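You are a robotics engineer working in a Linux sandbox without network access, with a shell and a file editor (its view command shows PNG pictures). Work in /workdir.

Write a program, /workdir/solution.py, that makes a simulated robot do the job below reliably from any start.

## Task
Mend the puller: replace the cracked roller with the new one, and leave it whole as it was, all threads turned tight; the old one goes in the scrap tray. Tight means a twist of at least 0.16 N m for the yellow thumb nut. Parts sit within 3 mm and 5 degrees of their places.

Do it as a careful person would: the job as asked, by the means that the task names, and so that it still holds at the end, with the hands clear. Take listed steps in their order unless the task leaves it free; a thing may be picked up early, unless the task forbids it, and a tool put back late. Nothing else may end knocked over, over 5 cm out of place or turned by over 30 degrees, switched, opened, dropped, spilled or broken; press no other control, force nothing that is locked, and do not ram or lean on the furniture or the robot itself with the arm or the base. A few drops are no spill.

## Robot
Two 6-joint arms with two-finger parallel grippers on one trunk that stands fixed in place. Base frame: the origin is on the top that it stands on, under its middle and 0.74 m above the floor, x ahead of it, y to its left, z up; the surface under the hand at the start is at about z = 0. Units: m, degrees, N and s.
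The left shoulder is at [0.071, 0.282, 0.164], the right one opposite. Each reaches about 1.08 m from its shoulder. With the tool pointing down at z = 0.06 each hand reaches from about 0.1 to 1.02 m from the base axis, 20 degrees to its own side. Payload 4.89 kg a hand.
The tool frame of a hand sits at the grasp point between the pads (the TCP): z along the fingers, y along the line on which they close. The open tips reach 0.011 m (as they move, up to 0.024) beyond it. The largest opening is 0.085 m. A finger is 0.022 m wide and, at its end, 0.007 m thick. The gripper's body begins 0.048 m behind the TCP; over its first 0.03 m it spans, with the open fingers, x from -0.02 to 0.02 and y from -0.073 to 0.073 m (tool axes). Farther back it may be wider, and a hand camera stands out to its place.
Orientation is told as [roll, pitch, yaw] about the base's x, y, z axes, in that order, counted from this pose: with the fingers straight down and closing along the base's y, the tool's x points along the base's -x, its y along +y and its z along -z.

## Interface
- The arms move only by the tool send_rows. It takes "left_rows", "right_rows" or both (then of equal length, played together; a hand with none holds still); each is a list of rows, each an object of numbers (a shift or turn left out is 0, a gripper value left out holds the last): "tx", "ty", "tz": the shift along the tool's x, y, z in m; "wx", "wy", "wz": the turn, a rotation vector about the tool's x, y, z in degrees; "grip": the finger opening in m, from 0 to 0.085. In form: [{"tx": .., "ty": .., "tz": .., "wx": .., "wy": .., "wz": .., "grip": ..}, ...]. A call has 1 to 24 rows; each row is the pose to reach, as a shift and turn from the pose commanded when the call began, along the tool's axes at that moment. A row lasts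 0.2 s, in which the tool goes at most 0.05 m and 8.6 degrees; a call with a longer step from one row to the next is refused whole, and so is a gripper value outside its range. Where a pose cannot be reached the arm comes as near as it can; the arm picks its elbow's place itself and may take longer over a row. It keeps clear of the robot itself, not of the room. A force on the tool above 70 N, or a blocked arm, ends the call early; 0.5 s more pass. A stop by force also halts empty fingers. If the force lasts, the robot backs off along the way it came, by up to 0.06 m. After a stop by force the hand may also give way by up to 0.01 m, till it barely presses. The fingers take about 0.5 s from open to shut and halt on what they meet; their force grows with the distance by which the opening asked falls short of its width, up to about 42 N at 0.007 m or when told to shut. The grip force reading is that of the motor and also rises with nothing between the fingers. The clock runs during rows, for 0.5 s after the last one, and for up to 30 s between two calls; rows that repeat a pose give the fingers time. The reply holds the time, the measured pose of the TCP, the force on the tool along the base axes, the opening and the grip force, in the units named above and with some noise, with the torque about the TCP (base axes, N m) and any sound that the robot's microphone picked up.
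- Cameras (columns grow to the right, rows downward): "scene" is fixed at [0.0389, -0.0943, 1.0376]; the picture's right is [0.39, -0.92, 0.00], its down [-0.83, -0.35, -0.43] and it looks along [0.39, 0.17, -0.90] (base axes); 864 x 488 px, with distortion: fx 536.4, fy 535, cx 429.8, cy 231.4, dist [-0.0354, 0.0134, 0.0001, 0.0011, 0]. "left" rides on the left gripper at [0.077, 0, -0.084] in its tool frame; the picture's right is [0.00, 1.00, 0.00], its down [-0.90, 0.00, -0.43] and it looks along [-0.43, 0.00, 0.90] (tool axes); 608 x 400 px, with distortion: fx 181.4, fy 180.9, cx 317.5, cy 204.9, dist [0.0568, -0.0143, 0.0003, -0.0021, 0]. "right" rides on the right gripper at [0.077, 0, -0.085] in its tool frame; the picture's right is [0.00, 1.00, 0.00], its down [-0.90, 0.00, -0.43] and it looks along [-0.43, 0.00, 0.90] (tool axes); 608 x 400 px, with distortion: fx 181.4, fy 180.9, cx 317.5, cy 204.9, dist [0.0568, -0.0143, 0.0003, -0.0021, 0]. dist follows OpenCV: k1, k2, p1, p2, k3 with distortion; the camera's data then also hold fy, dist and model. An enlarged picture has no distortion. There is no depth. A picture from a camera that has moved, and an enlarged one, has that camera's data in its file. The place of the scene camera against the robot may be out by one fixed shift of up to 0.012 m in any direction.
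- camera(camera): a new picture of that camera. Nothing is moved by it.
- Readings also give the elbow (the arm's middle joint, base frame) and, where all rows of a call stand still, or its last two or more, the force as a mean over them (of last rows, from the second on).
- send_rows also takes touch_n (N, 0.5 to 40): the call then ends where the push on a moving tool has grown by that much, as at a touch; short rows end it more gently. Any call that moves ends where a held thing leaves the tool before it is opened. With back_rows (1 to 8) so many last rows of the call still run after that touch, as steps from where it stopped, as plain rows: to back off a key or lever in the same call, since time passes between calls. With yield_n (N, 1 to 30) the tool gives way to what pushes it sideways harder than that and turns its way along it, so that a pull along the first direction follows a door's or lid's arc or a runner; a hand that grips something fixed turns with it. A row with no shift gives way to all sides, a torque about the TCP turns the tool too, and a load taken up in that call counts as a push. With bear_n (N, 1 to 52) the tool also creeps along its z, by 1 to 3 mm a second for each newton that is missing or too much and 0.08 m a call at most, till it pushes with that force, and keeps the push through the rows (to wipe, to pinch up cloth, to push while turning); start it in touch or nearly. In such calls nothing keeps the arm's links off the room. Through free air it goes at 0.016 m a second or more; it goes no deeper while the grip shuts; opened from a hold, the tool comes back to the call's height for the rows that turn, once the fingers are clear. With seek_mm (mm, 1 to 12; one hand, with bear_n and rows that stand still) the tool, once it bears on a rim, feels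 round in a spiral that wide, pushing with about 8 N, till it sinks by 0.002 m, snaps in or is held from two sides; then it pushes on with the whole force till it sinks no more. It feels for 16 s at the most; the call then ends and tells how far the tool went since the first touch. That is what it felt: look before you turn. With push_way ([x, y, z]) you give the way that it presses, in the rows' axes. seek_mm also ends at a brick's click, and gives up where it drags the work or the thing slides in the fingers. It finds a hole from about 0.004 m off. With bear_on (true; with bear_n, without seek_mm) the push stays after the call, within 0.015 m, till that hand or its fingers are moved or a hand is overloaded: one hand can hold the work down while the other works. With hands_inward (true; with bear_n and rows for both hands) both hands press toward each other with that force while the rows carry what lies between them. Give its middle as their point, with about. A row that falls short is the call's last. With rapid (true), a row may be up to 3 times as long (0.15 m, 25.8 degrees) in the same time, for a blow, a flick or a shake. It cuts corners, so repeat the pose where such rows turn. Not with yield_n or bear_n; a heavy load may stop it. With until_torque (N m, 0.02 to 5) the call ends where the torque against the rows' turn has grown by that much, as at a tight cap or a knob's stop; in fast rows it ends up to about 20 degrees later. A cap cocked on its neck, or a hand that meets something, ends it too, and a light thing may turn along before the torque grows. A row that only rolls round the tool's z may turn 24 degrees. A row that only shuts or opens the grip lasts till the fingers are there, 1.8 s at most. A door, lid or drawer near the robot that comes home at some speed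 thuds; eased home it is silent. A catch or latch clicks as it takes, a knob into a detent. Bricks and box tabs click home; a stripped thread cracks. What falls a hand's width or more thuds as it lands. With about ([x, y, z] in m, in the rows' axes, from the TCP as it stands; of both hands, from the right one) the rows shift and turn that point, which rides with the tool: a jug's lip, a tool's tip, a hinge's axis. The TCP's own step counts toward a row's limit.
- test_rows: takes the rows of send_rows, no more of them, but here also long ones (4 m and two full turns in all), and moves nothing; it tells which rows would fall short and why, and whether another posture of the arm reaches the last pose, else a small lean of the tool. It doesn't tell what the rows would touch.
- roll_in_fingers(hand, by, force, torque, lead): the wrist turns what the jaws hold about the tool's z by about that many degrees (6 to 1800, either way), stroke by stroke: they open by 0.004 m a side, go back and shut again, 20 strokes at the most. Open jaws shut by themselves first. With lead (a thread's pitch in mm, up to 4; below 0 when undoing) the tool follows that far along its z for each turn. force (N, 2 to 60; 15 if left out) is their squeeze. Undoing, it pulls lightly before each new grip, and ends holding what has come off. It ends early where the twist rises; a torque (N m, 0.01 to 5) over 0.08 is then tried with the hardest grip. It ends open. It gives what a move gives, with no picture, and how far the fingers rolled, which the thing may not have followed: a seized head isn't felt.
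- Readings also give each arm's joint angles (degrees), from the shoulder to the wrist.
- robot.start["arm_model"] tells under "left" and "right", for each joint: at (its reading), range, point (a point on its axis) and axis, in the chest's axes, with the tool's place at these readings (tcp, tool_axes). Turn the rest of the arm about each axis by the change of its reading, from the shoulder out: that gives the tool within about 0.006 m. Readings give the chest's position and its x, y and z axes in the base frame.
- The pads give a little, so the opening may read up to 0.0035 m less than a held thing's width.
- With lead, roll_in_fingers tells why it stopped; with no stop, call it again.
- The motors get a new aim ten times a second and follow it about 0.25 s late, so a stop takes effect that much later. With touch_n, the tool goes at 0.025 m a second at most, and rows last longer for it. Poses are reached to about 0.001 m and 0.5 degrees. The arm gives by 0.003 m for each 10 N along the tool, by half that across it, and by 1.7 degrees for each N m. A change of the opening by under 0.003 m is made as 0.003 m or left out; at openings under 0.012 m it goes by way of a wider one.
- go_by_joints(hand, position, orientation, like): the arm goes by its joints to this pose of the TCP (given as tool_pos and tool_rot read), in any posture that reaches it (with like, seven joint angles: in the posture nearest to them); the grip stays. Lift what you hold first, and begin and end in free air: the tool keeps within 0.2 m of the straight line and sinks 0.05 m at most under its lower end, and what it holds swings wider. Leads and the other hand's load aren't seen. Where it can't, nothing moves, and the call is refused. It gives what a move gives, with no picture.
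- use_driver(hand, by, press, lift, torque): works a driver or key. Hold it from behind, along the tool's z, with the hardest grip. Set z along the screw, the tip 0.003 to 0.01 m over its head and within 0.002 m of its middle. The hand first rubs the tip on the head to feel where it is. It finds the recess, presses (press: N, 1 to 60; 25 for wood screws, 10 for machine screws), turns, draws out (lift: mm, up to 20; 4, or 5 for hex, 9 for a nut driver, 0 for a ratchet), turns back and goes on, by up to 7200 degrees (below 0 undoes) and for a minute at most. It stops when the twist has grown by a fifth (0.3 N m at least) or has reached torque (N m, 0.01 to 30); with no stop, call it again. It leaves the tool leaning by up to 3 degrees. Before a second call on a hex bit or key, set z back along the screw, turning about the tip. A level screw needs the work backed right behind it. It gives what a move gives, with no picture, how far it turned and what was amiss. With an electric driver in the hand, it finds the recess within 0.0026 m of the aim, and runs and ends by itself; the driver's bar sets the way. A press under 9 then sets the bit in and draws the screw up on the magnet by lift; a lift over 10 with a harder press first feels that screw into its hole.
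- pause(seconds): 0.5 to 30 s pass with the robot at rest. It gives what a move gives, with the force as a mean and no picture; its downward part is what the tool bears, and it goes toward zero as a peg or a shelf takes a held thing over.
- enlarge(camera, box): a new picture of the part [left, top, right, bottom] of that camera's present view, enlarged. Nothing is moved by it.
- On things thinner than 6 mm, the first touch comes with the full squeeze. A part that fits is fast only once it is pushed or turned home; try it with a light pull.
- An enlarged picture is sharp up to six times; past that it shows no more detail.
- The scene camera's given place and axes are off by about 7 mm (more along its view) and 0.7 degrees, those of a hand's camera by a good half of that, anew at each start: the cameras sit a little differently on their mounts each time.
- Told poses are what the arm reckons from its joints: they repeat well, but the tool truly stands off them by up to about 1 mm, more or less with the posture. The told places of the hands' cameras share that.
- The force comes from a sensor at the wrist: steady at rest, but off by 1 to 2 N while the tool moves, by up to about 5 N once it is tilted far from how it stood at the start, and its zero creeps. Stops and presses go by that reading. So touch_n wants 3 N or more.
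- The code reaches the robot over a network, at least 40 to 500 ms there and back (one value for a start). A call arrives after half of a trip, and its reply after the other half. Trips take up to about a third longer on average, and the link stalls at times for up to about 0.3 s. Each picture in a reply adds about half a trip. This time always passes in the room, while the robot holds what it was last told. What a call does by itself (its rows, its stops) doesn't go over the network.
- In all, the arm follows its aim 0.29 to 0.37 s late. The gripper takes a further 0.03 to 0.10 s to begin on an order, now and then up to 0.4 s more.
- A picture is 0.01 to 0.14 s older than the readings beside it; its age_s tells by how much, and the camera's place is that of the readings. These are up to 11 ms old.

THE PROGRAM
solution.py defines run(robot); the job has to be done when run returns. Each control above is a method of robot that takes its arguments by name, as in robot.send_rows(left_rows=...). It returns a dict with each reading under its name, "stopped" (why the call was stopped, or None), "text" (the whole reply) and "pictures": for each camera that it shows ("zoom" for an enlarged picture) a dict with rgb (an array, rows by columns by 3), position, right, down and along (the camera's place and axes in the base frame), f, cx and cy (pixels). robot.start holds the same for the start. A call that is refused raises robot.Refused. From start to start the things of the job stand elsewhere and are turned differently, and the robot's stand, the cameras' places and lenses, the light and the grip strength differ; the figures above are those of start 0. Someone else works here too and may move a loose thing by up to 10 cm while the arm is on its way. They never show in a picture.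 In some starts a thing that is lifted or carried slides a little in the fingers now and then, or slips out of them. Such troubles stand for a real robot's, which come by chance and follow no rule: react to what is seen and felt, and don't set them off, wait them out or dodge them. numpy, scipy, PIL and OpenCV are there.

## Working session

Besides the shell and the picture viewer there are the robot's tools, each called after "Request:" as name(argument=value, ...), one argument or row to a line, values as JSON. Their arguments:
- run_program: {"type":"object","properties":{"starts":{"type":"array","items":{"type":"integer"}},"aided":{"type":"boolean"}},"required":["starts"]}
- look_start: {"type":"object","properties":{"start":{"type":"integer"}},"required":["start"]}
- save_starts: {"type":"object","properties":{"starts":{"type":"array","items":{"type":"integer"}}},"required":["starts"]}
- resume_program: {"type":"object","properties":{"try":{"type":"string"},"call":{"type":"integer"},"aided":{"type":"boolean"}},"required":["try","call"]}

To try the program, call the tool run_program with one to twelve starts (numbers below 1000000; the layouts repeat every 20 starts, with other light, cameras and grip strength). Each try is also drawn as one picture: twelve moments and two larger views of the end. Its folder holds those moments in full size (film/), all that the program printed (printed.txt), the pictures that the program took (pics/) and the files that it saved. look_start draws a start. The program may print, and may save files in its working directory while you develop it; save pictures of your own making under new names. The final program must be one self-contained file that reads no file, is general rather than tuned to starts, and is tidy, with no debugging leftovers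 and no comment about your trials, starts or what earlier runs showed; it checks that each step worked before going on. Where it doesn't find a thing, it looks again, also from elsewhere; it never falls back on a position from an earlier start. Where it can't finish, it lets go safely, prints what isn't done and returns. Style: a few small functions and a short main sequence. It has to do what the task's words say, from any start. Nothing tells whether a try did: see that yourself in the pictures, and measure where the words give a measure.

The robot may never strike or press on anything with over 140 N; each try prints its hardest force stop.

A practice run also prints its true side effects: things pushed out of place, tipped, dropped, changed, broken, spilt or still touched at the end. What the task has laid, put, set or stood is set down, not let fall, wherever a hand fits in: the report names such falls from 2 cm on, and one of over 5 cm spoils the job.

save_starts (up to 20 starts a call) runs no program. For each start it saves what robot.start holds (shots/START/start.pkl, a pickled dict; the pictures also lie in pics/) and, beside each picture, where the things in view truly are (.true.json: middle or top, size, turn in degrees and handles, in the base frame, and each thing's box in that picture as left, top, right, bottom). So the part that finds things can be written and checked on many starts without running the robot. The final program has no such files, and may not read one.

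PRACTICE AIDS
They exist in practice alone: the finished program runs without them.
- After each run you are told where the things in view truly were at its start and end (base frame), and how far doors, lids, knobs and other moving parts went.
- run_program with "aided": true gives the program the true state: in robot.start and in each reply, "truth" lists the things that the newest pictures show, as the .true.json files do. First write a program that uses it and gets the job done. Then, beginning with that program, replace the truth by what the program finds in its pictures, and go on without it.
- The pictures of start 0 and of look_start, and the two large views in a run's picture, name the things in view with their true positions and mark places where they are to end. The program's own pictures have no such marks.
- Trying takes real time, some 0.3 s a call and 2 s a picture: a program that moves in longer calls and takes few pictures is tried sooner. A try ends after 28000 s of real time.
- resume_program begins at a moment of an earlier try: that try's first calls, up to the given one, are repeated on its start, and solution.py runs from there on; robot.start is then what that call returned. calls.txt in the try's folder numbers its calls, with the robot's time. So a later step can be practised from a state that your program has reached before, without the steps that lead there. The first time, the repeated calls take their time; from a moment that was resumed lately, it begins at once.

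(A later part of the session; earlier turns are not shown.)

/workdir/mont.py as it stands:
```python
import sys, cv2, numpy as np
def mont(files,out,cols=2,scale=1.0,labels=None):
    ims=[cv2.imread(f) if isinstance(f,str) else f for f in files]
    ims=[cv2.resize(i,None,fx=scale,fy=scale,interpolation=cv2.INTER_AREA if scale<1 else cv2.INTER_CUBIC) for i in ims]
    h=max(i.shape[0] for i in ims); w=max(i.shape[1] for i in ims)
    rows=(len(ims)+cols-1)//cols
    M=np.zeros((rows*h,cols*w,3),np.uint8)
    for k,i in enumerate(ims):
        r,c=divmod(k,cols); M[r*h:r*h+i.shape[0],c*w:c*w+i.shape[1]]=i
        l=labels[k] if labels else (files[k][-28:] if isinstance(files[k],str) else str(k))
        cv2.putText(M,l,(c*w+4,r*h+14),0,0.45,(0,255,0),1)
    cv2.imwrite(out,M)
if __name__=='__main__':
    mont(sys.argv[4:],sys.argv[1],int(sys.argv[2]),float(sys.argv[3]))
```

```bash
cd /workdir && wc -l core.py tail.py && sed -n 1,340p core.py
```

```text
  669 core.py
   70 tail.py
  739 total
"""Mend the webbing puller: nut and flange off, cracked roller into the tray, new roller, flange and nut on.

Lengths are in m and angles in degrees. A pose is [x, y, z, roll, lean, yaw], with the yaw counted on past
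half a turn, as the wrist winds.
"""
from collections import namedtuple
from itertools import product

import cv2
import numpy as np
from scipy import ndimage, optimize
from scipy.interpolate import interp1d
from scipy.spatial import cKDTree
from scipy.spatial.transform import Rotation

# width: where the fingers take the part; hold: the TCP's height over its middle; seat: the height of its middle
# on the shaft; colour: range of hue and of strength; rings: edges as radius, height behind, height in front.
Part = namedtuple("Part", "name radius height width hold seat colour rings")
NUT = Part("thumb nut", 0.015, 0.016, 0.030, 0.019, 0.114, (60, 115, 0.22, 9),
           ((0.00425, 0.008, 0.008), (0.0146, 0.008, 0.008), (0.0146, 0.008, -0.0037)))
FLANGE = Part("guide flange", 0.029, 0.016, 0.025, 0.0215, 0.098, (215, 265, 0.2, 9),
              ((0.0046, 0.0077, 0.008), (0.0127, 0.0076, 0.0076), (0.029, -0.0046, -0.0068)))
NEW = Part("new roller", 0.025, 0.04, 0.05, 0.018, 0.07, (13, 55, 0.35, 9),
           ((0.0135, 0.02, 0.02), (0.025, 0.0185, -0.0185)))
OLD = NEW._replace(name="cracked roller", colour=(10, 50, 0.08, 0.45))
PINCH = Part("pinch roller", 0.0205, 0, 0, 0, 0.087, None, ((0.0205, 0, 0),))
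TRAY = Part("scrap tray", 0.06, 0.03, 0, 0, 0, (-15, 14, 0.25, 9), ())

PINCH_OFFSET = 0.046  # from the shaft to the pinch roller's axis
STUD_TIP = 0.120      # height of the shaft's threaded end
THREAD = 0.008        # how far the nut travels on it
PITCH_MM = 1.25
TRAY_FLOOR = 0.004
TRAVEL = 0.19         # TCP height at which a held part clears the puller
TIGHT = 0.17          # N m that the nut has to hold against, with a margin
UP = np.array([0.0, 0.0, 1.0])
YAWS = range(-150, 151, 15)
# Pairs of poses that overlook the top, and a pose out of the way; the right arm mirrors them.
LOOKOUTS = np.array([[[0.30, 0.22, 0.34, 0, 15, 0], [0.30, -0.05, 0.34, 0, 15, 0]],
                     [[0.25, 0.08, 0.33, 0, 0, -60], [0.42, 0.28, 0.35, 0, 0, -20]]])
REST = np.array([0.5, 0.29, 0.40, 0, 0, 0])
# Balls (x, y, z, radius) round the fingers, knuckles, camera, body and wrist, in the tool's frame.
HAND = np.array([[0, 0.02, 0.01, 0.008], [0, -0.02, 0.01, 0.008], [0, 0.06, -0.05, 0.015], [0, -0.06, -0.05, 0.015],
                 [0.08, 0, -0.085, 0.03], [0, 0, -0.12, 0.045], [0, 0, -0.22, 0.06]])


class Setback(Exception):
    """A step went wrong; another try may do it."""


def require(condition, trouble):
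    if not condition:
        raise Setback(trouble)


# ---------------------------------------------------------------- geometry

def unit(vectors):
    return vectors / np.linalg.norm(vectors, axis=-1, keepdims=True)


def heading(angles):
    turn = np.radians(angles)
    return np.stack([np.cos(turn), np.sin(turn), 0 * turn], -1)


DIRECTIONS = [UP, *heading(np.arange(0, 180, 15))]


def lattice(middle, reach, pitch):
    ticks = [m + pitch * np.arange(-round(r / pitch), round(r / pitch) + 1) for m, r in zip(middle, reach)]
    return np.stack(np.meshgrid(*ticks, indexing="ij"), -1)


def axes(pose):
    """The tool's x, y and z as columns."""
    return Rotation.from_euler("xyz", pose[3:], degrees=True).as_matrix() @ np.diag([-1.0, 1.0, -1.0])


def at_height(pose, z):
    return np.r_[pose[:2], z, pose[3:]]


def resting_height(part, axis):
    """How high the part's middle is over what it stands or lies on."""
    return part.height / 2 * abs(axis[2]) + part.radius * np.hypot(*axis[:2])


def grip_pose(part, centre, yaw, lean=0.0):
    """The pose that puts the ends of the pads on the part."""
    pose = np.r_[centre + UP * (part.hold - 0.016 + 0.008 * np.sin(np.radians(lean))), 0, lean, yaw]
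    pose[:3] -= 0.016 * axes(pose)[:, 2]
    return pose


# ---------------------------------------------------------------- pictures

def project(view, points):
    local = (points - view["position"]) @ np.array([view["right"], view["down"], view["along"]]).T
    x, y = np.moveaxis(local[..., :2] / np.maximum(local[..., 2:], 1e-3), -1, 0)
    k1, k2, p1, p2, k3 = view.get("dist", [0] * 5)
    r = np.minimum(x * x + y * y, 4.5)
    bulge = 1 + r * (k1 + r * (k2 + r * k3))
    u = x * bulge + 2 * p1 * x * y + p2 * (r + 2 * x * x)
    v = y * bulge + 2 * p2 * x * y + p1 * (r + 2 * y * y)
    return np.stack([view["f"] * u + view["cx"], view.get("fy", view["f"]) * v + view["cy"]], -1)


def sample(image, view, points, outside=0.0):
    pixels = project(view, points).astype(np.float32).reshape(len(points), -1, 2)
    values = cv2.remap(image.astype(np.float32, copy=False), pixels, None, cv2.INTER_LINEAR, borderValue=[outside] * 4)
    return values.reshape(points.shape[:-1] + image.shape[2:])


def remount(view, mount):
    """The view with its camera shifted and turned by the error of its mount."""
    frame = np.array([view["right"], view["down"], view["along"]])
    right, down, along = Rotation.from_rotvec(mount[3:]).as_matrix() @ frame
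    return dict(view, position=view["position"] + mount[:3] @ frame, right=right, down=down, along=along)


def develop(picture, mount):
    light = np.log(cv2.GaussianBlur(picture["rgb"].astype(np.float32), (0, 0), 0.8) + 15)
    return remount(dict(picture, light=light), mount)


def coloured(view, part):
    """The pixels in the part's colour, with the picture's own cast taken out."""
    tint = view["light"][..., :2] - view["light"][..., 1:]
    red, green = np.moveaxis(tint - np.median(tint, (0, 1)), -1, 0)
    hue, strength = (np.degrees(np.arctan2(green, red)) + 60) % 360 - 60, np.hypot(red, green)
    first, last, palest, deepest = part.colour
    return ndimage.binary_fill_holes((first < hue) & (hue < last) & (palest < strength) & (strength < deepest))


def sightings(views, part, low=-0.05, high=0.18):
    """Places where two views agree on a patch of the part's colour and size, the likeliest first."""
    pitch = 0.006
    cells = lattice((0.25, 0, (low + high) / 2), (0.35, 0.55, (high - low) / 2), pitch)
    votes = np.sort([sample(coloured(view, part), view, cells) for view in views], 0)[-2:][0]
    near, far = (ndimage.gaussian_filter(votes, np.array([k, k, 0.6]) * part.radius / pitch) for k in (0.7, 1.4))
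    score = near - far
    peaks = (score == ndimage.maximum_filter(score, 9)) & (score > 0.04)
    return list(cells[peaks][np.argsort(-score[peaks])][:4])


def clutter(views):
    """Points of the top that no view shows as bare."""
    pitch, gaps = 0.004, []
    cells = lattice((0.25, 0, 0), (0.35, 0.55, 0), pitch)[:, :, 0]
    for view in views:
        edges = np.hypot(cv2.Sobel(view["light"], -1, 1, 0), cv2.Sobel(view["light"], -1, 0, 1)).max(2) / 8
        gaps.append(ndimage.distance_transform_edt(sample(edges, view, cells, outside=1) < 0.05) * pitch)
    return cells[np.max(gaps, 0) < 0.005][:, :2]


def outline(part, centre, axis, view):
    """Points on the edges that a round part shows in the view, and their normals across the line of sight."""
    sight = view["position"] - centre
    axis = axis if axis @ sight > 0 else -axis
    across = unit(np.cross(axis, sight))
    out = heading(np.arange(0, 361, 2)) @ np.array([across, np.cross(axis, across), axis])
    loops = []
    for radius, behind, front in part.rings:
        loop = centre + radius * out + np.where(out @ sight > radius, front, behind)[:, None] * axis
        run = np.r_[0, np.linalg.norm(np.cross(np.diff(loop, axis=0), sight), axis=1).cumsum()]
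        loops.append(interp1d(run, loop, axis=0)(np.linspace(0, run[-1], 64, endpoint=False)))
    normals = np.cross(np.roll(loops, -1, 1) - np.roll(loops, 1, 1), np.array(loops) - view["position"])
    return np.concatenate(loops), unit(np.concatenate(normals))


def contrast(view, points, normals, width):
    """How sharply the picture changes across an outline, from 0 to 1."""
    inner, outer = (sample(view["light"], view, points + side * width * normals) for side in (-1, 1))
    step = np.linalg.norm(outer - inner, axis=-1)
    return (step / (step + 0.15)).mean(-1)


def search(views, part, centre, axis, reach):
    """Shift the part's outline to where it lies best on edges; gives the match and the place."""
    for pitch in (0.002, 0.0007):
        shifts, match = lattice((0, 0, 0), reach, pitch).reshape(-1, 1, 3), 0
        for view in views:
            points, normals = outline(part, centre, axis, view)
            match = match + contrast(view, points + shifts, normals, 0.7 * pitch)
        centre, reach = centre + shifts[match.argmax(), 0], np.minimum(reach, pitch)
    return match.max(), centre


def edge_misses(view, part, centre, axis, span):
    """How far the picture's edges lie off the outline, how clear they are, and how a small move changes that."""
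    points, normals = outline(part, centre, axis, view)
    steps = np.linspace(-span, span, 33)
    lines = np.exp(sample(view["light"], view, points[:, None] + steps[:, None] * normals[:, None]))
    edge = np.linalg.norm(np.gradient(lines, steps, axis=1), axis=-1) / lines.mean((1, 2))[:, None] + 1e-3
    swell = np.repeat(np.eye(len(part.rings)), 64, 0)
    effect = np.c_[normals, np.cross(points - centre, normals), swell]
    return edge ** 4 @ steps / (edge ** 4).sum(1), edge.max(1) / (edge.max(1) + 400), effect


def refine(views, part, centre, axis, reach, tilt):
    """Draw the outline onto the edges beside it, passing over those that don't belong to the part."""
    stiffness = np.diag(0.0002 ** 2 / (np.r_[reach, [tilt] * 3, [1e-4] * len(part.rings)] + 1e-7) ** 2)
    for span in (0.0016, 0.0012, 0.0008, 0.0008, 0.0008, 0.0008):
        miss, clear, effect = map(np.concatenate, zip(*(edge_misses(v, part, centre, axis, span) for v in views)))
        step = np.zeros(len(stiffness))
        for _ in range(5):
            weighted = effect.T * (clear / (1 + ((miss - effect @ step) / (0.4 * span)) ** 2)) ** 2
            step = np.linalg.solve(weighted @ effect + stiffness, weighted @ miss)
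        centre, axis = centre + step[:3], Rotation.from_rotvec(step[3:6]).apply(axis)
    return centre, axis


def clearness(views, part, centre, axis):
    """How much sharper the pictures are on the part's outline than just beside it."""
    scores = []
    for view in views:
        points, normals = outline(part, centre, axis, view)
        on, *beside = (contrast(view, points + off * normals, normals, 0.0005) for off in (0, -0.0016, 0.0016))
        scores.append(on - np.mean(beside))
    return np.mean(scores)


def fit(views, part, guess, reach, directions=(UP,), tilt=0.0):
    """The part's middle and axis within reach (x, y, z) of a guess, or None if it isn't seen there."""
    rough = sorted(((*search(views, part, guess, axis, reach), axis) for axis in directions), key=lambda r: -r[0])
    fits = [refine(views, part, centre, axis, reach, tilt) for _, centre, axis in rough[:3]]
    best = max(fits, key=lambda found: clearness(views, part, *found))
    return best if clearness(views, part, *best) > 0.1 else None


def find_mount(views, seen, height):
    """The nut's place and the error of the camera's mount that make all the views of the nut agree."""
    def misfit(unknown):
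        nut = np.r_[unknown[:2], height]
        misses = [(project(remount(view, unknown[2:]), nut) - project(view, point))
                  * np.linalg.norm(point - view["position"]) / view["f"] for view, point in zip(views, seen)]
        return np.r_[np.ravel(misses) / 0.00015, unknown[2:5] / 0.004, unknown[5:] / 0.007]

    start = np.r_[np.mean(seen, 0)[:2], np.zeros(6)]
    answer = optimize.least_squares(misfit, start, loss="soft_l1", x_scale=0.001)
    require(np.abs(answer.fun).mean() < 2, "the views of the nut don't agree")
    return answer.x[:2], answer.x[2:]


def pinch_bearing(views, shaft):
    """The direction in which the pinch roller stands beside the shaft."""
    def match(bearing):
        centre = np.r_[shaft, PINCH.seat] + PINCH_OFFSET * heading(bearing)
        return sum(contrast(view, *outline(PINCH, centre, UP, view), 0.0012) for view in views)

    return max(range(-180, 180, 3), key=match)


# ---------------------------------------------------------------- an arm

class Arm:
    """One arm with its camera, and what it has learnt in its own reckoning."""

    def __init__(self, robot, side):
        self.robot, self.side, self.reply = robot, side, robot.start
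        mirror = np.array([1, 1, 1, 1, 1, 1] if side == "left" else [1, -1, 1, 1, 1, -1])
        self.lookouts, self.rest, self.easy_yaw = mirror * LOOKOUTS, mirror * REST, mirror[5] * -45
        self.aim = self.pose()
        self.mount = np.zeros(6)
        self.shaft = self.bearing = self.views = self.clutter = None
        self.load = self.load_centre = self.load_axis = None  # the held part and how it lies in the tool's frame
        self.places = {}                                      # where parts were last known to be

    def read(self, name):
        return np.array(self.reply[f"{self.side}_{name}"], float)

    def pose(self):
        pose, joints = np.r_[self.read("tool_pos"), self.read("tool_rot")], self.read("joint angles")
        wound = (joints[6] - joints[0]) * (1 if self.side == "left" else -1)
        pose[5] += 360 * round((wound - pose[5]) / 360)
        return pose

    def note(self, reply):
        """Keep a reply's readings and notice a part that has left the fingers."""
        self.reply = reply
        if self.load and (self.read("opening") < 0.015 or "left the tool" in reply["text"]):
            lost, self.load, self.aim = self.load, None, self.pose()
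            raise Setback(f"the {lost.name} slipped out of the fingers")

    def rows(self, poses, **grip):
        frame = axes(self.aim)
        turns = Rotation.from_matrix([frame.T @ axes(pose) for pose in poses]).as_rotvec(degrees=True)
        past_half = turns[:, 2] * (poses[:, 5] - self.aim[5]) > 90 ** 2
        turns[past_half] -= 360 * unit(turns[past_half])
        rows = np.c_[(poses[:, :3] - self.aim[:3]) @ frame, turns].tolist()
        return {f"{self.side}_rows": [dict(zip(("tx", "ty", "tz", "wx", "wy", "wz"), row), **grip) for row in rows]}

    def move(self, goal, step=0.04, touch_n=None, **grip):
        """Go straight to a pose. With touch_n, stop at a touch and tell whether there was one."""
        change = goal - self.aim
        count = int(max(np.linalg.norm(change[:3]) / step, np.abs(change[3:]).sum() / 8)) + 1
        guard = {"touch_n": touch_n} if touch_n else {}
        for leg in np.array_split(np.linspace(self.aim, goal, count + 1)[1:], (count + 19) // 20):
            self.note(self.robot.send_rows(**self.rows(leg, **grip), **guard))
            if self.reply["stopped"] or "out of reach" in self.reply["text"]:
                self.aim = self.pose()
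                require(touch_n and self.reply["stopped"], f"the {self.side} arm was held up")
                return True
            self.aim = leg[-1]
        return False

    def lower(self, z, touch_n, step=0.004):
        return self.move(at_height(self.aim, z), step, touch_n)

    def grip(self, opening):
        self.move(self.aim, grip=opening)

    def settle(self, goal, slack=(0.0004, 0.0004)):
        """Reach a pose within the slack along the tool's x and y, against the friction of the joints."""
        lead = np.zeros(6)
        for attempt in range(8):
            if attempt:
                self.move(goal + lead + np.r_[0.002 * heading(130.0 * attempt), 0, 0, 0])
            self.move(goal + lead)
            miss = (goal - self.pose())[:2]
            if all(np.abs(miss @ axes(goal)[:2, :2]) < slack):
                break
            lead[:2] += 0.4 * miss

    def route(self, goal):
        """The corners of a way up, across and down to a pose, or None if it is out of reach."""
        up, over = (at_height(pose, max(pose[2], TRAVEL)) for pose in (self.aim, goal))
        for corners in ([up, over, goal], [up, self.lookouts[0, 0], over, goal]):
            path = np.concatenate([np.linspace(a, b, 6)[1:] for a, b in zip([self.aim] + corners, corners)])
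            if "every row is in reach" in self.robot.test_rows(**self.rows(path))["text"]:
                return corners

    def travel(self, goal):
        corners = self.route(goal)
        require(corners, f"the {self.side} arm finds no way")
        for corner in corners:
            if not np.allclose(corner, self.aim):
                self.move(corner, step=0.015 if self.load and self.aim[2] < TRAVEL else 0.04)
```

```bash
cd /workdir && sed -n 340,720p core.py
```

```text
    def park(self):
        if not np.allclose(self.aim, self.rest):
            self.travel(at_height(self.lookouts[0, 0], self.rest[2]))
            self.move(self.rest)

    def roll(self, **how):
        """Turn the nut stroke by stroke until that stops by itself; gives the reason."""
        for _ in range(6):
            self.note(self.robot.roll_in_fingers(hand=self.side, force=32, **how))
            self.aim = self.pose()
            if self.reply["stopped"]:
                return self.reply["stopped"]
        raise Setback("the nut turns without end")

    def look(self, point=None, size=0.045):
        """The hand camera's view, enlarged round a point if one is given."""
        self.note(self.robot.pause(seconds=0.5))
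        view = develop(self.robot.camera(camera=self.side)["pictures"][self.side], self.mount)
        if point is None:
            return view
        limits = np.array(view["rgb"].shape[1::-1]) - 1
        half = np.clip(view["f"] * size / abs((point - view["position"]) @ view["along"]), 33, limits[1] / 2)
        middle = np.clip(project(view, point), half, limits - half)
        box = [int(edge) for edge in (*(middle - half), *(middle + half))]
        return develop(self.robot.enlarge(camera=self.side, box=box)["pictures"]["zoom"], self.mount)

    def look_from(self, pose, *target):
        self.travel(pose)
        return self.look(*target)

    def seat(self, part):
        return np.r_[self.shaft, part.seat]

    def carrying(self, centre, yaw, lean):
        """The pose that brings the middle of the held part to a point."""
        pose = np.r_[centre, 0, lean, yaw]
        pose[:3] -= axes(pose) @ self.load_centre
        return pose

    def upright_lean(self):
        """The lean of the hand at which the held part stands upright."""
        return np.degrees(np.arctan2(self.load_axis[0], -self.load_axis[2]))

    def release(self):
        part, self.load = self.load, None
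        self.places[part] = self.aim[:3] + axes(self.aim) @ self.load_centre
        self.grip(part.width + 0.016)


# ---------------------------------------------------------------- finding things

def glimpses(arm, part):
    """Look over the top, if need be also from elsewhere; yields places that may hold the part, with close views."""
    for poses in arm.lookouts:
        arm.views = [arm.look_from(pose) for pose in poses]
        arm.clutter = clutter(arm.views)
        expected = [arm.places.pop(part)] if part in arm.places else []
        for guess in expected + sightings(arm.views, part):
            yield guess, [arm.look_from(pose, guess) for pose in poses[::-1]]
    raise Setback(f"the {part.name} isn't to be seen")


def locate(arm, part):
    """The middle and the axis of a part, standing or toppled."""
    for guess, views in glimpses(arm, part):
        found = fit(views, part, guess, (0.012, 0.012, 0.014), DIRECTIONS, tilt=0.2)
        if found:
            return found


def find_puller(arm):
    """Look at the nut from several sides, to learn both the shaft's place and the camera's mount."""
    arm.mount, reach = np.zeros(6), (0.016, 0.016, 0.01)
    nut = next(np.r_[guess[:2], NUT.seat] for guess, views in glimpses(arm, NUT)
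               if abs(guess[2] - NUT.seat) < 0.025 and fit(views[:1], NUT, guess, reach))
    views, seen = [], []
    for yaw, z, aside in ((-90, 0.24, 0), (-90, 0.16, 0), (0, 0.16, 0), (0, 0.19, 0.05), (0, 0.19, -0.05),
                          (90, 0.24, 0), (90, 0.16, 0)):
        pose = np.array([nut[0], nut[1] + aside, z, 0, 0, yaw])
        if arm.route(pose):
            view = arm.look_from(pose, nut, 0.07)
            found = fit([view], NUT, nut, reach)
            if found:
                views.append(view)
                seen.append(found[0] + UP * NUT.height / 2)
    require(len(views) >= 5, "too few views of the nut")
    arm.shaft, arm.mount = find_mount(views, seen, NUT.seat + NUT.height / 2)
    arm.bearing = pinch_bearing([remount(view, arm.mount) for view in views], arm.shaft)
    arm.places = {part: arm.seat(part) for part in (NUT, FLANGE, OLD)}


def off_seat(arm, part):
    """How far a part on the shaft seems to be from its seat, sideways."""
    found = fit([arm.look(arm.seat(part))], part, arm.seat(part), (0.004, 0.004, 0))
    require(found, f"the {part.name} isn't on its seat")
    return found[0] - arm.seat(part)


def find_tray(views):
    seen = sightings(views, TRAY, 0.02, 0.02)
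    require(seen, "the scrap tray isn't to be seen")
    return np.r_[seen[0][:2], TRAY_FLOOR]


# ---------------------------------------------------------------- handling parts

def choose(arm, part, centre, poses):
    """Of the poses within reach, the one that leaves the hand the most room and leans it least."""
    others = cKDTree(arm.clutter[np.linalg.norm(arm.clutter - centre[:2], axis=1) > part.radius + 0.02])
    hand = HAND + np.outer([1, -1, 0, 0, 0, 0, 0], [0, part.width / 2, 0, 0])

    def merit(pose):
        balls = pose[:3] + hand[:, :3] @ axes(pose).T
        room = others.query(balls[:, :2])[0] + 0.3 * (balls[:, 2] - 0.03) - hand[:, 3]
        return min(room.min(), 0.025) - 0.001 * pose[4] - 2e-5 * abs(pose[5] - arm.easy_yaw)

    for pose in sorted(poses, key=merit, reverse=True):
        if arm.route(at_height(pose, pose[2] - 0.006)):
            return pose
    raise Setback(f"no pose for the {part.name} is in reach")


def either_way(yaw):
    """The yaws at which the fingers close across a direction."""
    return [turned for turned in yaw + np.arange(-360, 361, 180) if abs(turned) <= 155]


def pick(arm, part):
    """Find the part and take hold of it; the nut is unscrewed if it is on the shaft."""
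    centre, axis = locate(arm, part)
    on_shaft, toppled = np.linalg.norm(centre[:2] - arm.shaft) < 0.006, np.hypot(*axis[:2])
    yaws = either_way(arm.bearing) if on_shaft else YAWS
    if toppled > 0.15:
        yaws = either_way(np.degrees(np.arctan2(axis[1], axis[0])))
    grasped = centre - 0.007 * toppled * UP
    pose = choose(arm, part, centre, [grip_pose(part, grasped, yaw, lean) for yaw, lean in product(yaws, (0, 15, 30))])
    arm.travel(at_height(pose, TRAVEL))
    arm.grip(part.width + 0.018)
    require(not arm.lower(pose[2] + 0.04, 10), f"something is in the way over the {part.name}")
    found = fit([arm.look(centre)], part, centre, (0.006, 0.006, 0), [axis])
    require(found, f"the {part.name} is no longer where it was")
    arm.move(arm.aim + np.r_[found[0] - centre, 0, 0, 0])
    require(not arm.lower(pose[2], 10), f"something is in the way beside the {part.name}")
    if part is NUT and on_shaft:
        require("come off" in arm.roll(by=-1800, lead=-PITCH_MM), "the nut didn't come off")
    arm.grip(0)
    if abs(arm.read("opening") - part.width) > 0.004:
        arm.grip(part.width + 0.018)
        raise Setback(f"the fingers missed the {part.name}")
    arm.load, arm.load_centre, arm.load_axis = part, (centre - pose[:3]) @ axes(pose), axis @ axes(pose)


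def gauge(arm):
    """See how the held part really lies in the fingers."""
    frame = axes(arm.aim)
    centre = arm.aim[:3] + frame @ arm.load_centre
    swung = Rotation.from_rotvec(np.outer([0, -10, 10, -20, 20], frame[:, 1]), degrees=True)
    found = fit([arm.look(centre)], arm.load, centre, (0.008, 0.008, 0.01), swung.apply(frame @ arm.load_axis), 0.1)
    require(found, f"the {arm.load.name} has shifted in the fingers")
    pose = arm.pose()
    arm.load_centre, arm.load_axis = (found[0] - pose[:3]) @ axes(pose), found[1] @ axes(pose)


def lay(arm, spot):
    """Set the held part down on a spot, as upright as the hand can bring it."""
    part, poses = arm.load, []
    for yaw, lean in product(YAWS, np.clip(arm.upright_lean() + np.array([0, 15]), 0, 60)):
        axis = axes(np.r_[spot, 0, lean, yaw]) @ arm.load_axis
        poses.append(arm.carrying(spot + UP * resting_height(part, axis), yaw, lean))
    pose = choose(arm, part, spot, poses)
    arm.travel(at_height(pose, TRAVEL))
    arm.move(at_height(pose, pose[2] + 0.06))
    touched = arm.lower(pose[2] - 0.012, 4)
    require(touched and arm.aim[2] < pose[2] + 0.012, f"the {part.name} found no footing")
    arm.release()


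def set_aside(arm):
    """Stand the held part on a clear spot near the puller."""
    spots = lattice(np.r_[arm.shaft, 0], (0.2, 0.2, 0), 0.02).reshape(-1, 3)
    room = np.minimum(cKDTree(arm.clutter).query(spots[:, :2])[0], 0.06)
    spots = spots[np.argsort(0.15 * np.linalg.norm(spots[:, :2] - arm.shaft, axis=1) - room)]
    for spot in spots[:80]:
        if all(arm.route(np.r_[spot[:2], 0.015, 0, 0, yaw]) for yaw in (-90, 0)):
            try:
                return lay(arm, spot)
            finally:
                arm.clutter = np.r_[arm.clutter, [spot[:2]]]
    raise Setback("no clear spot is in reach")


def scrap(arm):
    """Set the held roller down in the tray and see that it is there."""
    tray = find_tray(arm.views)
    beside = tray + 0.05 * heading(arm.aim[5])
    lay(arm, find_tray([arm.look_from(np.r_[beside[:2], TRAVEL, arm.aim[3:]])]))
    centre, _ = locate(arm, OLD)
    arm.places[OLD] = centre
    require(np.linalg.norm(centre - find_tray(arm.views)) < 0.055, "the cracked roller isn't in the tray")


def thread_on(arm):
    """Lower the held part over the shaft, feeling for the hexagon's flats or for the thread's start."""
    part = arm.load
    seat = arm.seat(part) + UP * (THREAD if part is NUT else 0)
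    for step in (gauge, None):
        lean = arm.upright_lean()
        require(-10 < lean < 35, f"the {part.name} lies askew in the fingers")
        pose = choose(arm, part, seat, [arm.carrying(seat, yaw, lean) for yaw in either_way(arm.bearing)])
        arm.travel(at_height(pose, TRAVEL))
        if step:
            step(arm)
    if part is NEW:
        tries = [arm.carrying(seat, pose[5] + turn, lean) for turn in range(-30, 31, 4)]
    else:
        tries = [pose + np.r_[0.0005 * k ** 0.5 * heading(137.0 * k), 0, 0, 0] for k in range(12)]
    arm.settle(at_height(tries[0], pose[2] - seat[2] + STUD_TIP + part.height / 2 + 0.004))
    for pose in tries:
        arm.move(at_height(pose, arm.aim[2]))
        require(arm.lower(pose[2] - 0.008, 4 if part is NUT else 10, 0.003), f"the {part.name} found no footing")
        if arm.aim[2] < pose[2] + 0.003:
            return arm.release()
        arm.move(at_height(arm.aim, arm.aim[2] + 0.003))
    raise Setback(f"the {part.name} won't go onto the shaft")


def transfer(arm, part, put):
    if arm.load:
        set_aside(arm)
    pick(arm, part)
    put(arm)


def fit_roller(arm):
    transfer(arm, NEW, thread_on)
    require(np.linalg.norm(off_seat(arm, NEW)) < 0.0015, "the new roller isn't down on its seat")


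def centre_flange(arm):
    """Pinch the hub from two sides in turn until it stands true; the nut only draws tight on a centred flange."""
    lead, true_sides = np.zeros(3), 0
    for yaw in (-90, 0) * 8:
        pose = grip_pose(FLANGE, arm.seat(FLANGE) + 0.002 * UP, yaw)
        across = axes(pose)[:, 1]
        arm.move(pose) if abs(arm.aim[2] - pose[2]) < 0.006 else arm.travel(pose)
        miss = off_seat(arm, FLANGE) @ across
        if abs(miss) > 0.00025:
            arm.settle(pose + np.r_[lead, 0, 0, 0], (0.001, 0.00015))
            arm.grip(0)
            arm.grip(FLANGE.width + 0.016)
            miss = off_seat(arm, FLANGE) @ across
            lead -= 0.6 * miss * across
            true_sides = 0
        true_sides += abs(miss) <= 0.00025
        if true_sides == 2:
            return


def fit_flange(arm):
    transfer(arm, FLANGE, thread_on)
    require(np.linalg.norm(off_seat(arm, FLANGE)) < 0.002, "the flange isn't down on its seat")
    centre_flange(arm)


def wring(arm, turn, steps, enough):
    """Turn the gripped nut in small steps until it resists enough; gives the last resistance in N m."""
    for _ in range(steps):
        arm.move(arm.aim + [0, 0, 0, 0, 0, turn])
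        resistance = -np.sign(turn) * arm.read("torque")[2]
        if resistance > enough:
            break
    return resistance


def fasten(arm):
    """Screw the nut down, try whether it holds, and leave it tight."""
    transfer(arm, NUT, thread_on)
    arm.settle(grip_pose(NUT, arm.seat(NUT) + UP * THREAD, arm.aim[5]))
    arm.roll(by=1800, lead=PITCH_MM, torque=0.25)
    arm.settle(grip_pose(NUT, arm.seat(NUT), 0))
    seated = np.linalg.norm(off_seat(arm, NUT)) < 0.001
    arm.grip(0)
    wring(arm, -1, 40, 0.28)
    holds = wring(arm, 1, 5, np.inf) > TIGHT
    drawn = wring(arm, -1, 7, 0.28) > TIGHT
    arm.grip(NUT.width + 0.016)
    if not (seated and holds and drawn):
        transfer(arm, NUT, set_aside)
        centre_flange(arm)
        raise Setback("the nut didn't draw tight")


# ---------------------------------------------------------------- the job

def persist(robot, step, *arguments):
    """Try a step a few times; tells whether it got done."""
    for _ in range(5):
        try:
            step(*arguments)
            return True
        except (Setback, robot.Refused) as trouble:
            print(f"{step.__name__}: {trouble}")
    return False


def withdraw(arm):
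    if arm.load:
        set_aside(arm)
    arm.park()


def run(robot):
    left, right = Arm(robot, "left"), Arm(robot, "right")
    steps = [("find the puller with the right hand", find_puller, right),
             ("find the puller with the left hand", find_puller, left),
             ("take off the nut", transfer, left, NUT, set_aside),
             ("take off the flange", transfer, left, FLANGE, set_aside),
             ("put the cracked roller in the tray", transfer, right, OLD, scrap),
             ("fit the new roller", fit_roller, left),
             ("fit the flange", fit_flange, left),
             ("screw the nut tight", fasten, left)]
    while steps:
        _, step, arm, *arguments = steps[0]
        if not (persist(robot, withdraw, left if arm is right else right) and persist(robot, step, arm, *arguments)):
            print("Not done:", "; ".join(what for what, *_ in steps))
            break
        steps.pop(0)
    for arm in (left, right):
        persist(robot, withdraw, arm)
```

```bash
cd /workdir && cat tail.py && cat dat2.py && cat lg.py && cat t8.py && ls && ls runs
```

```text
# ======================= development harness =======================
import pickle, time, traceback
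np.set_printoptions(precision=4,suppress=True,linewidth=250)
def log(*a):
    with open('log.txt','a') as f: print(*a,file=f)
DATA=[]; TRUTH={}; CLOCK=[0.0]
TNAME={'thumb nut':'yellow thumb nut'}
def truth_of(part):
    t=TRUTH.get(TNAME.get(part.name,part.name)); return t and (t['centre'],t['yaw'],t['tilt'])
class Spy:
    def __init__(s,r): s.r=r; s.start=r.start; s.Refused=r.Refused; s.n=0
    def __getattr__(s,name):
        def call(**kw):
            rep=getattr(s.r,name)(**kw); s.n+=1
            if 'time' in rep: CLOCK[0]=rep['time']
            for t in rep.get('truth',[]):
                if 'centre' in t:
                    old=TRUTH.get(t['name']); TRUTH[t['name']]=t
            if name in ('send_rows','roll_in_fingers','pause'):
                h=kw.get('hand') or ('right' if 'right_rows' in kw else 'left')
                extra=[x for x in rep['text'].split('\n') if x and not x.startswith(('left_','right_','time','chest','left joints','right joints','head pan','stopped'))]
                if rep['stopped'] or name=='roll_in_fingers' or any('heard' in x or 'reach' in x for x in extra):
                    log(f'   #{s.n}',rep['time'],name,h,rep[h+'_tool_pos'],rep[h+'_tool_rot'],'op',rep[h+'_opening'],(rep['stopped'] or '')[:110].replace('the force on the tool changed by as much as was asked','TOUCH').split(';')[0],extra)
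            if name=='send_rows' and len(kw.get('left_rows',[]))==1 and abs(abs(kw['left_rows'][0]['wz'])-1)<0.01: log('      tq',rep['left_tool_rot'][2],rep['left_torque'][2])
            return rep
        return call
def brief(x):
    if isinstance(x,Part): return x.name
    if isinstance(x,Arm): return x.side
    if callable(x): return x.__name__
    if isinstance(x,(list,tuple)) and len(x)>4: return f'<{len(x)}>'
    if isinstance(x,(list,tuple)): return '('+' '.join(brief(y) for y in x)+')'
    if isinstance(x,dict): return 'view'
    return str(x)
def spy(name,enter=False):
    f=globals()[name]
    def g(*a,**k):
        if enter: log(f'== #{SPY[0].n}',CLOCK[0],name,*[brief(x) for x in a])
        try: r=f(*a,**k)
        except Setback as e:
            if enter: log('!! ',name,e)
            raise
        if not enter: log('  ',name,*[brief(x) for x in a],'->',brief(r))
        return r
    g.__name__=name; globals()[name]=g
for n in ('find_puller','pick','lay','scrap','thread_on','centre_flange','fasten'): spy(n,True)
for n in ('sightings','find_mount','pinch_bearing','choose','off_seat','wring'): spy(n)
def slim(v): return {k:(cv2.imencode('.jpg',x,[1,97])[1] if k=='rgb' else x) for k,x in v.items() if k!='light'}
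_fit,_clutter,_gauge,_settle=fit,clutter,gauge,Arm.settle
def fit(views,part,guess,reach,directions=(UP,),tilt=0.0):
    t0=time.time(); r=_fit(views,part,guess,reach,directions,tilt)
    DATA.append(dict(kind='fit',views=[slim(v) for v in views],part=part.name,guess=guess,reach=reach,directions=np.array(directions),tilt=tilt,found=r,truth=truth_of(part),time=CLOCK[0]))
    if reach[0]<0.015: log('   fit',len(DATA)-1,part.name,len(views),'guess',guess,'->',r and (r[0],r[1].round(2),round(float(clearness(views,part,*r)),2)),truth_of(part) or '',round(time.time()-t0,1))
    return r
def clutter(views):
    DATA.append(dict(kind='survey',views=[slim(v) for v in views],truth=dict(TRUTH),time=CLOCK[0])); return _clutter(views)
def gauge(arm):
    a=arm.load_centre; _gauge(arm); log('   gauge',(arm.load_centre-a)*1000,'lean',round(arm.upright_lean(),1))
def settle(arm,goal,*a):
    n=SPY[0].n; _settle(arm,goal,*a); log('   settle',SPY[0].n-n,(goal-arm.pose())[:2]*1000)
Arm.settle=settle
SPY=[None]; _run=run
def run(robot):
    SPY[0]=Spy(robot); t0=time.time()
    try: _run(SPY[0])
    except Exception as e: log(traceback.format_exc()); print('CRASH',repr(e))
    log('END',CLOCK[0],'calls',SPY[0].n,'real',round(time.time()-t0))
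    pickle.dump(DATA,open('data.pkl','wb'))
import pickle,glob,numpy as np,cv2
from mont import mont
import core
np.set_printoptions(precision=3,suppress=True,linewidth=220)
def view(v):
    v=dict(v,rgb=cv2.imdecode(v['rgb'],1)); return core.develop(v,np.zeros(6))
def load(pat):
    return {d.split('/')[1]:pickle.load(open(d,'rb')) for d in sorted(glob.glob(f'runs/{pat}/data.pkl'))}
def draw(v,part=None,c=None,a=None):
    im=v['rgb'][:,:,::-1].copy()
    if c is not None:
        for u in core.project(v,core.outline(part,c,a,v)[0]): cv2.circle(im,(int(u[0]*16),int(u[1]*16)),12,(0,255,0),-1,cv2.LINE_AA,4)
    return im
PARTS={p.name:p for p in (core.NUT,core.FLANGE,core.NEW,core.OLD)}
import sys,re,glob
pat=sys.argv[2] if len(sys.argv)>2 else r'^==|^!!|heard|slipped|None \(|END|Traceback'
for d in sorted(glob.glob(f'runs/{sys.argv[1]}/log.txt')):
    print('#####',d.split('/')[1])
    for l in open(d):
        if re.search(pat,l): print(re.sub(r' +',' ',l.replace('array','').rstrip())[:210])
from dat2 import *; from core import *
D=load('048_*')
for k in D:
    out=[]
    for d in D[k]:
        if d['kind']=='fit' and 'roller' in d['part'] and len(d['views'])==2 and d['found']:
            c,a=d['found']; is_true=np.linalg.norm(c-d['truth'][0])<0.005
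            if not is_true: continue
            P=c+lattice((0,0,0),(0.02,0.02,0.016),0.004).reshape(-1,3); P=P[np.hypot(*(P-c)[:,:2].T)<0.021]
            s=[]
            for v in map(view,d['views']):
                l=np.median(sample(v['light'],v,P[None])[0],0); s.append(l-[0,0,0])
            l=np.mean(s,0); out.append((d['part'][0],round(float(l[0]-l[1]),2),round(float(l[0]-l[2]),2),int(np.exp(l[0]))))
    print(k[4:],out[:5])
__pycache__
body.py
core.py
dat.py
dat2.py
geo.py
lg.py
lib0.py
lib1.py
lib2.py
mont.py
old
pics
runs
shots
solution.py
start0
t1.py
t2.py
t3.py
t4.py
t5.py
t6.py
t7.py
t8.py
tail.py
v
vis0.py
vis1.py
002_start16
003_start11
003_start17
003_start18
004_start0
005_start0
006_start0
007_start0
008_start0
009_start0
010_start0
011_start0
012_start0
013_start0
014_start0
015_start0
016_start0
017_start0
018_start0
019_start0
020_start0
021_start0
022_start0
023_start0
024_start0
025_start0
026_start0
027_start0
028_start0
029_start0
030_start0
031_start0
032_start0
033_start0
034_start0
035_start0
036_start0
037_start0
038_start0
039_start0
040_start0
041_start10
041_start11
041_start18
042_start101
042_start102
042_start103
042_start104
042_start105
042_start107
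042_start108
042_start109
042_start112
042_start113
042_start114
042_start117
043_start10
043_start11
044_start11
044_start201
044_start202
044_start203
044_start204
044_start205
044_start207
044_start208
044_start209
044_start212
044_start213
044_start217
045_start0
045_start10
045_start11
046_start0
047_start0
047_start10
047_start11
048_start0
048_start10
048_start11
048_start301
048_start302
048_start303
048_start304
048_start305
048_start307
048_start308
048_start309
048_start312
049_start301
050_start301
051_start302
```

View /workdir/start0/pics/000_scene.png

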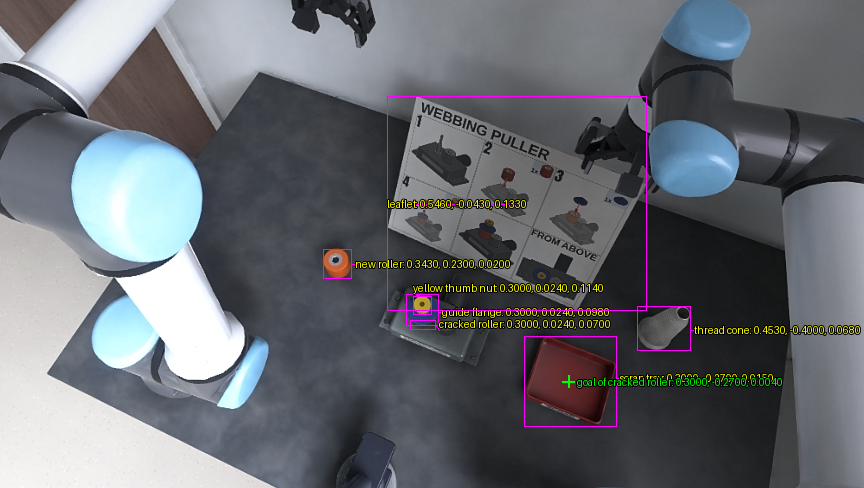

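```bash
cd /workdir && cat solution.py | tail -40; ls runs/048_start304 runs/048_start304/film | head -50; ls shots; python lg.py '048_start304' | head -60
```

```text
    for _ in range(5):
        try:
            step(*arguments)
            return True
        except (Setback, robot.Refused) as trouble:
            print(f"{step.__name__}: {trouble}")
    return False


def withdraw(arm):
    if arm.load:
        set_aside(arm)
    arm.park()


def run(robot):
    left, right = Arm(robot, "left"), Arm(robot, "right")
    steps = [("find the puller with the right hand", find_puller, right),
             ("find the puller with the left hand", find_puller, left),
             ("take off the nut", transfer, left, NUT, set_aside),
             ("take off the flange", transfer, left, FLANGE, set_aside),
             ("put the cracked roller in the tray", transfer, right, OLD, scrap),
             ("fit the new roller", fit_roller, left),
             ("fit the flange", fit_flange, left),
             ("screw the nut tight", fasten, left)]
    while steps:
        _, step, arm, *arguments = steps[0]
        if not (persist(robot, withdraw, left if arm is right else right) and persist(robot, step, arm, *arguments)):
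            print("Not done:", "; ".join(what for what, *_ in steps))
            break
        steps.pop(0)
    for arm in (left, right):
        persist(robot, withdraw, arm)

def run(robot):
    arm=Arm(robot,'left')
    def show(t): print(t,arm.pose().round(4).tolist(),arm.read('force'),arm.read('torque'),arm.reply['stopped'])
    arm.note(robot.pause(seconds=0.5)); show('start')
    for k in range(3):
        arm.note(robot.send_rows(left_rows=[{'wz':w} for w in (2,4,4,2,0,-2,-4,-4,-2,0)],bear_n=15)); show('bear')
runs/048_start304:
calls.txt
data.pkl
film
film.png
log.txt
pics
printed.txt
solution.py

runs/048_start304/film:
00_0s.png
01_17s.png
02_33s.png
03_51s.png
04_68s.png
05_87s.png
06_102s.png
07_122s.png
08_212s.png
09_338s.png
10_395s.png
11_445s.png
0
1
10
11
12
13
14
15
16
17
18
19
2
3
4
5
7
8
9
##### 048_start304
== #3 4.1 find_puller right
== #71 58.7 find_puller left
== #135 105.7 pick left thumb nut
== #169 321.6 lay left [0.18 0.0735 0. ]
 #173 328.6 send_rows left [0.18, 0.0731, 0.1904] [-0.1, 0.0, -44.8] op 0.0 stopped in row 20 (left hand): the held thing left the tool ['heard: thud']
!! lay the thumb nut slipped out of the fingers
== #173 328.6 pick left thumb nut
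!! pick no pose for the thumb nut is in reach
== #202 341.7 pick left thumb nut
!! pick no pose for the thumb nut is in reach
== #344 356.6 pick left thumb nut
!! pick no pose for the thumb nut is in reach
== #486 388.3 pick left thumb nut
!! pick no pose for the thumb nut is in reach
END 445.3 calls 631 real 384
```

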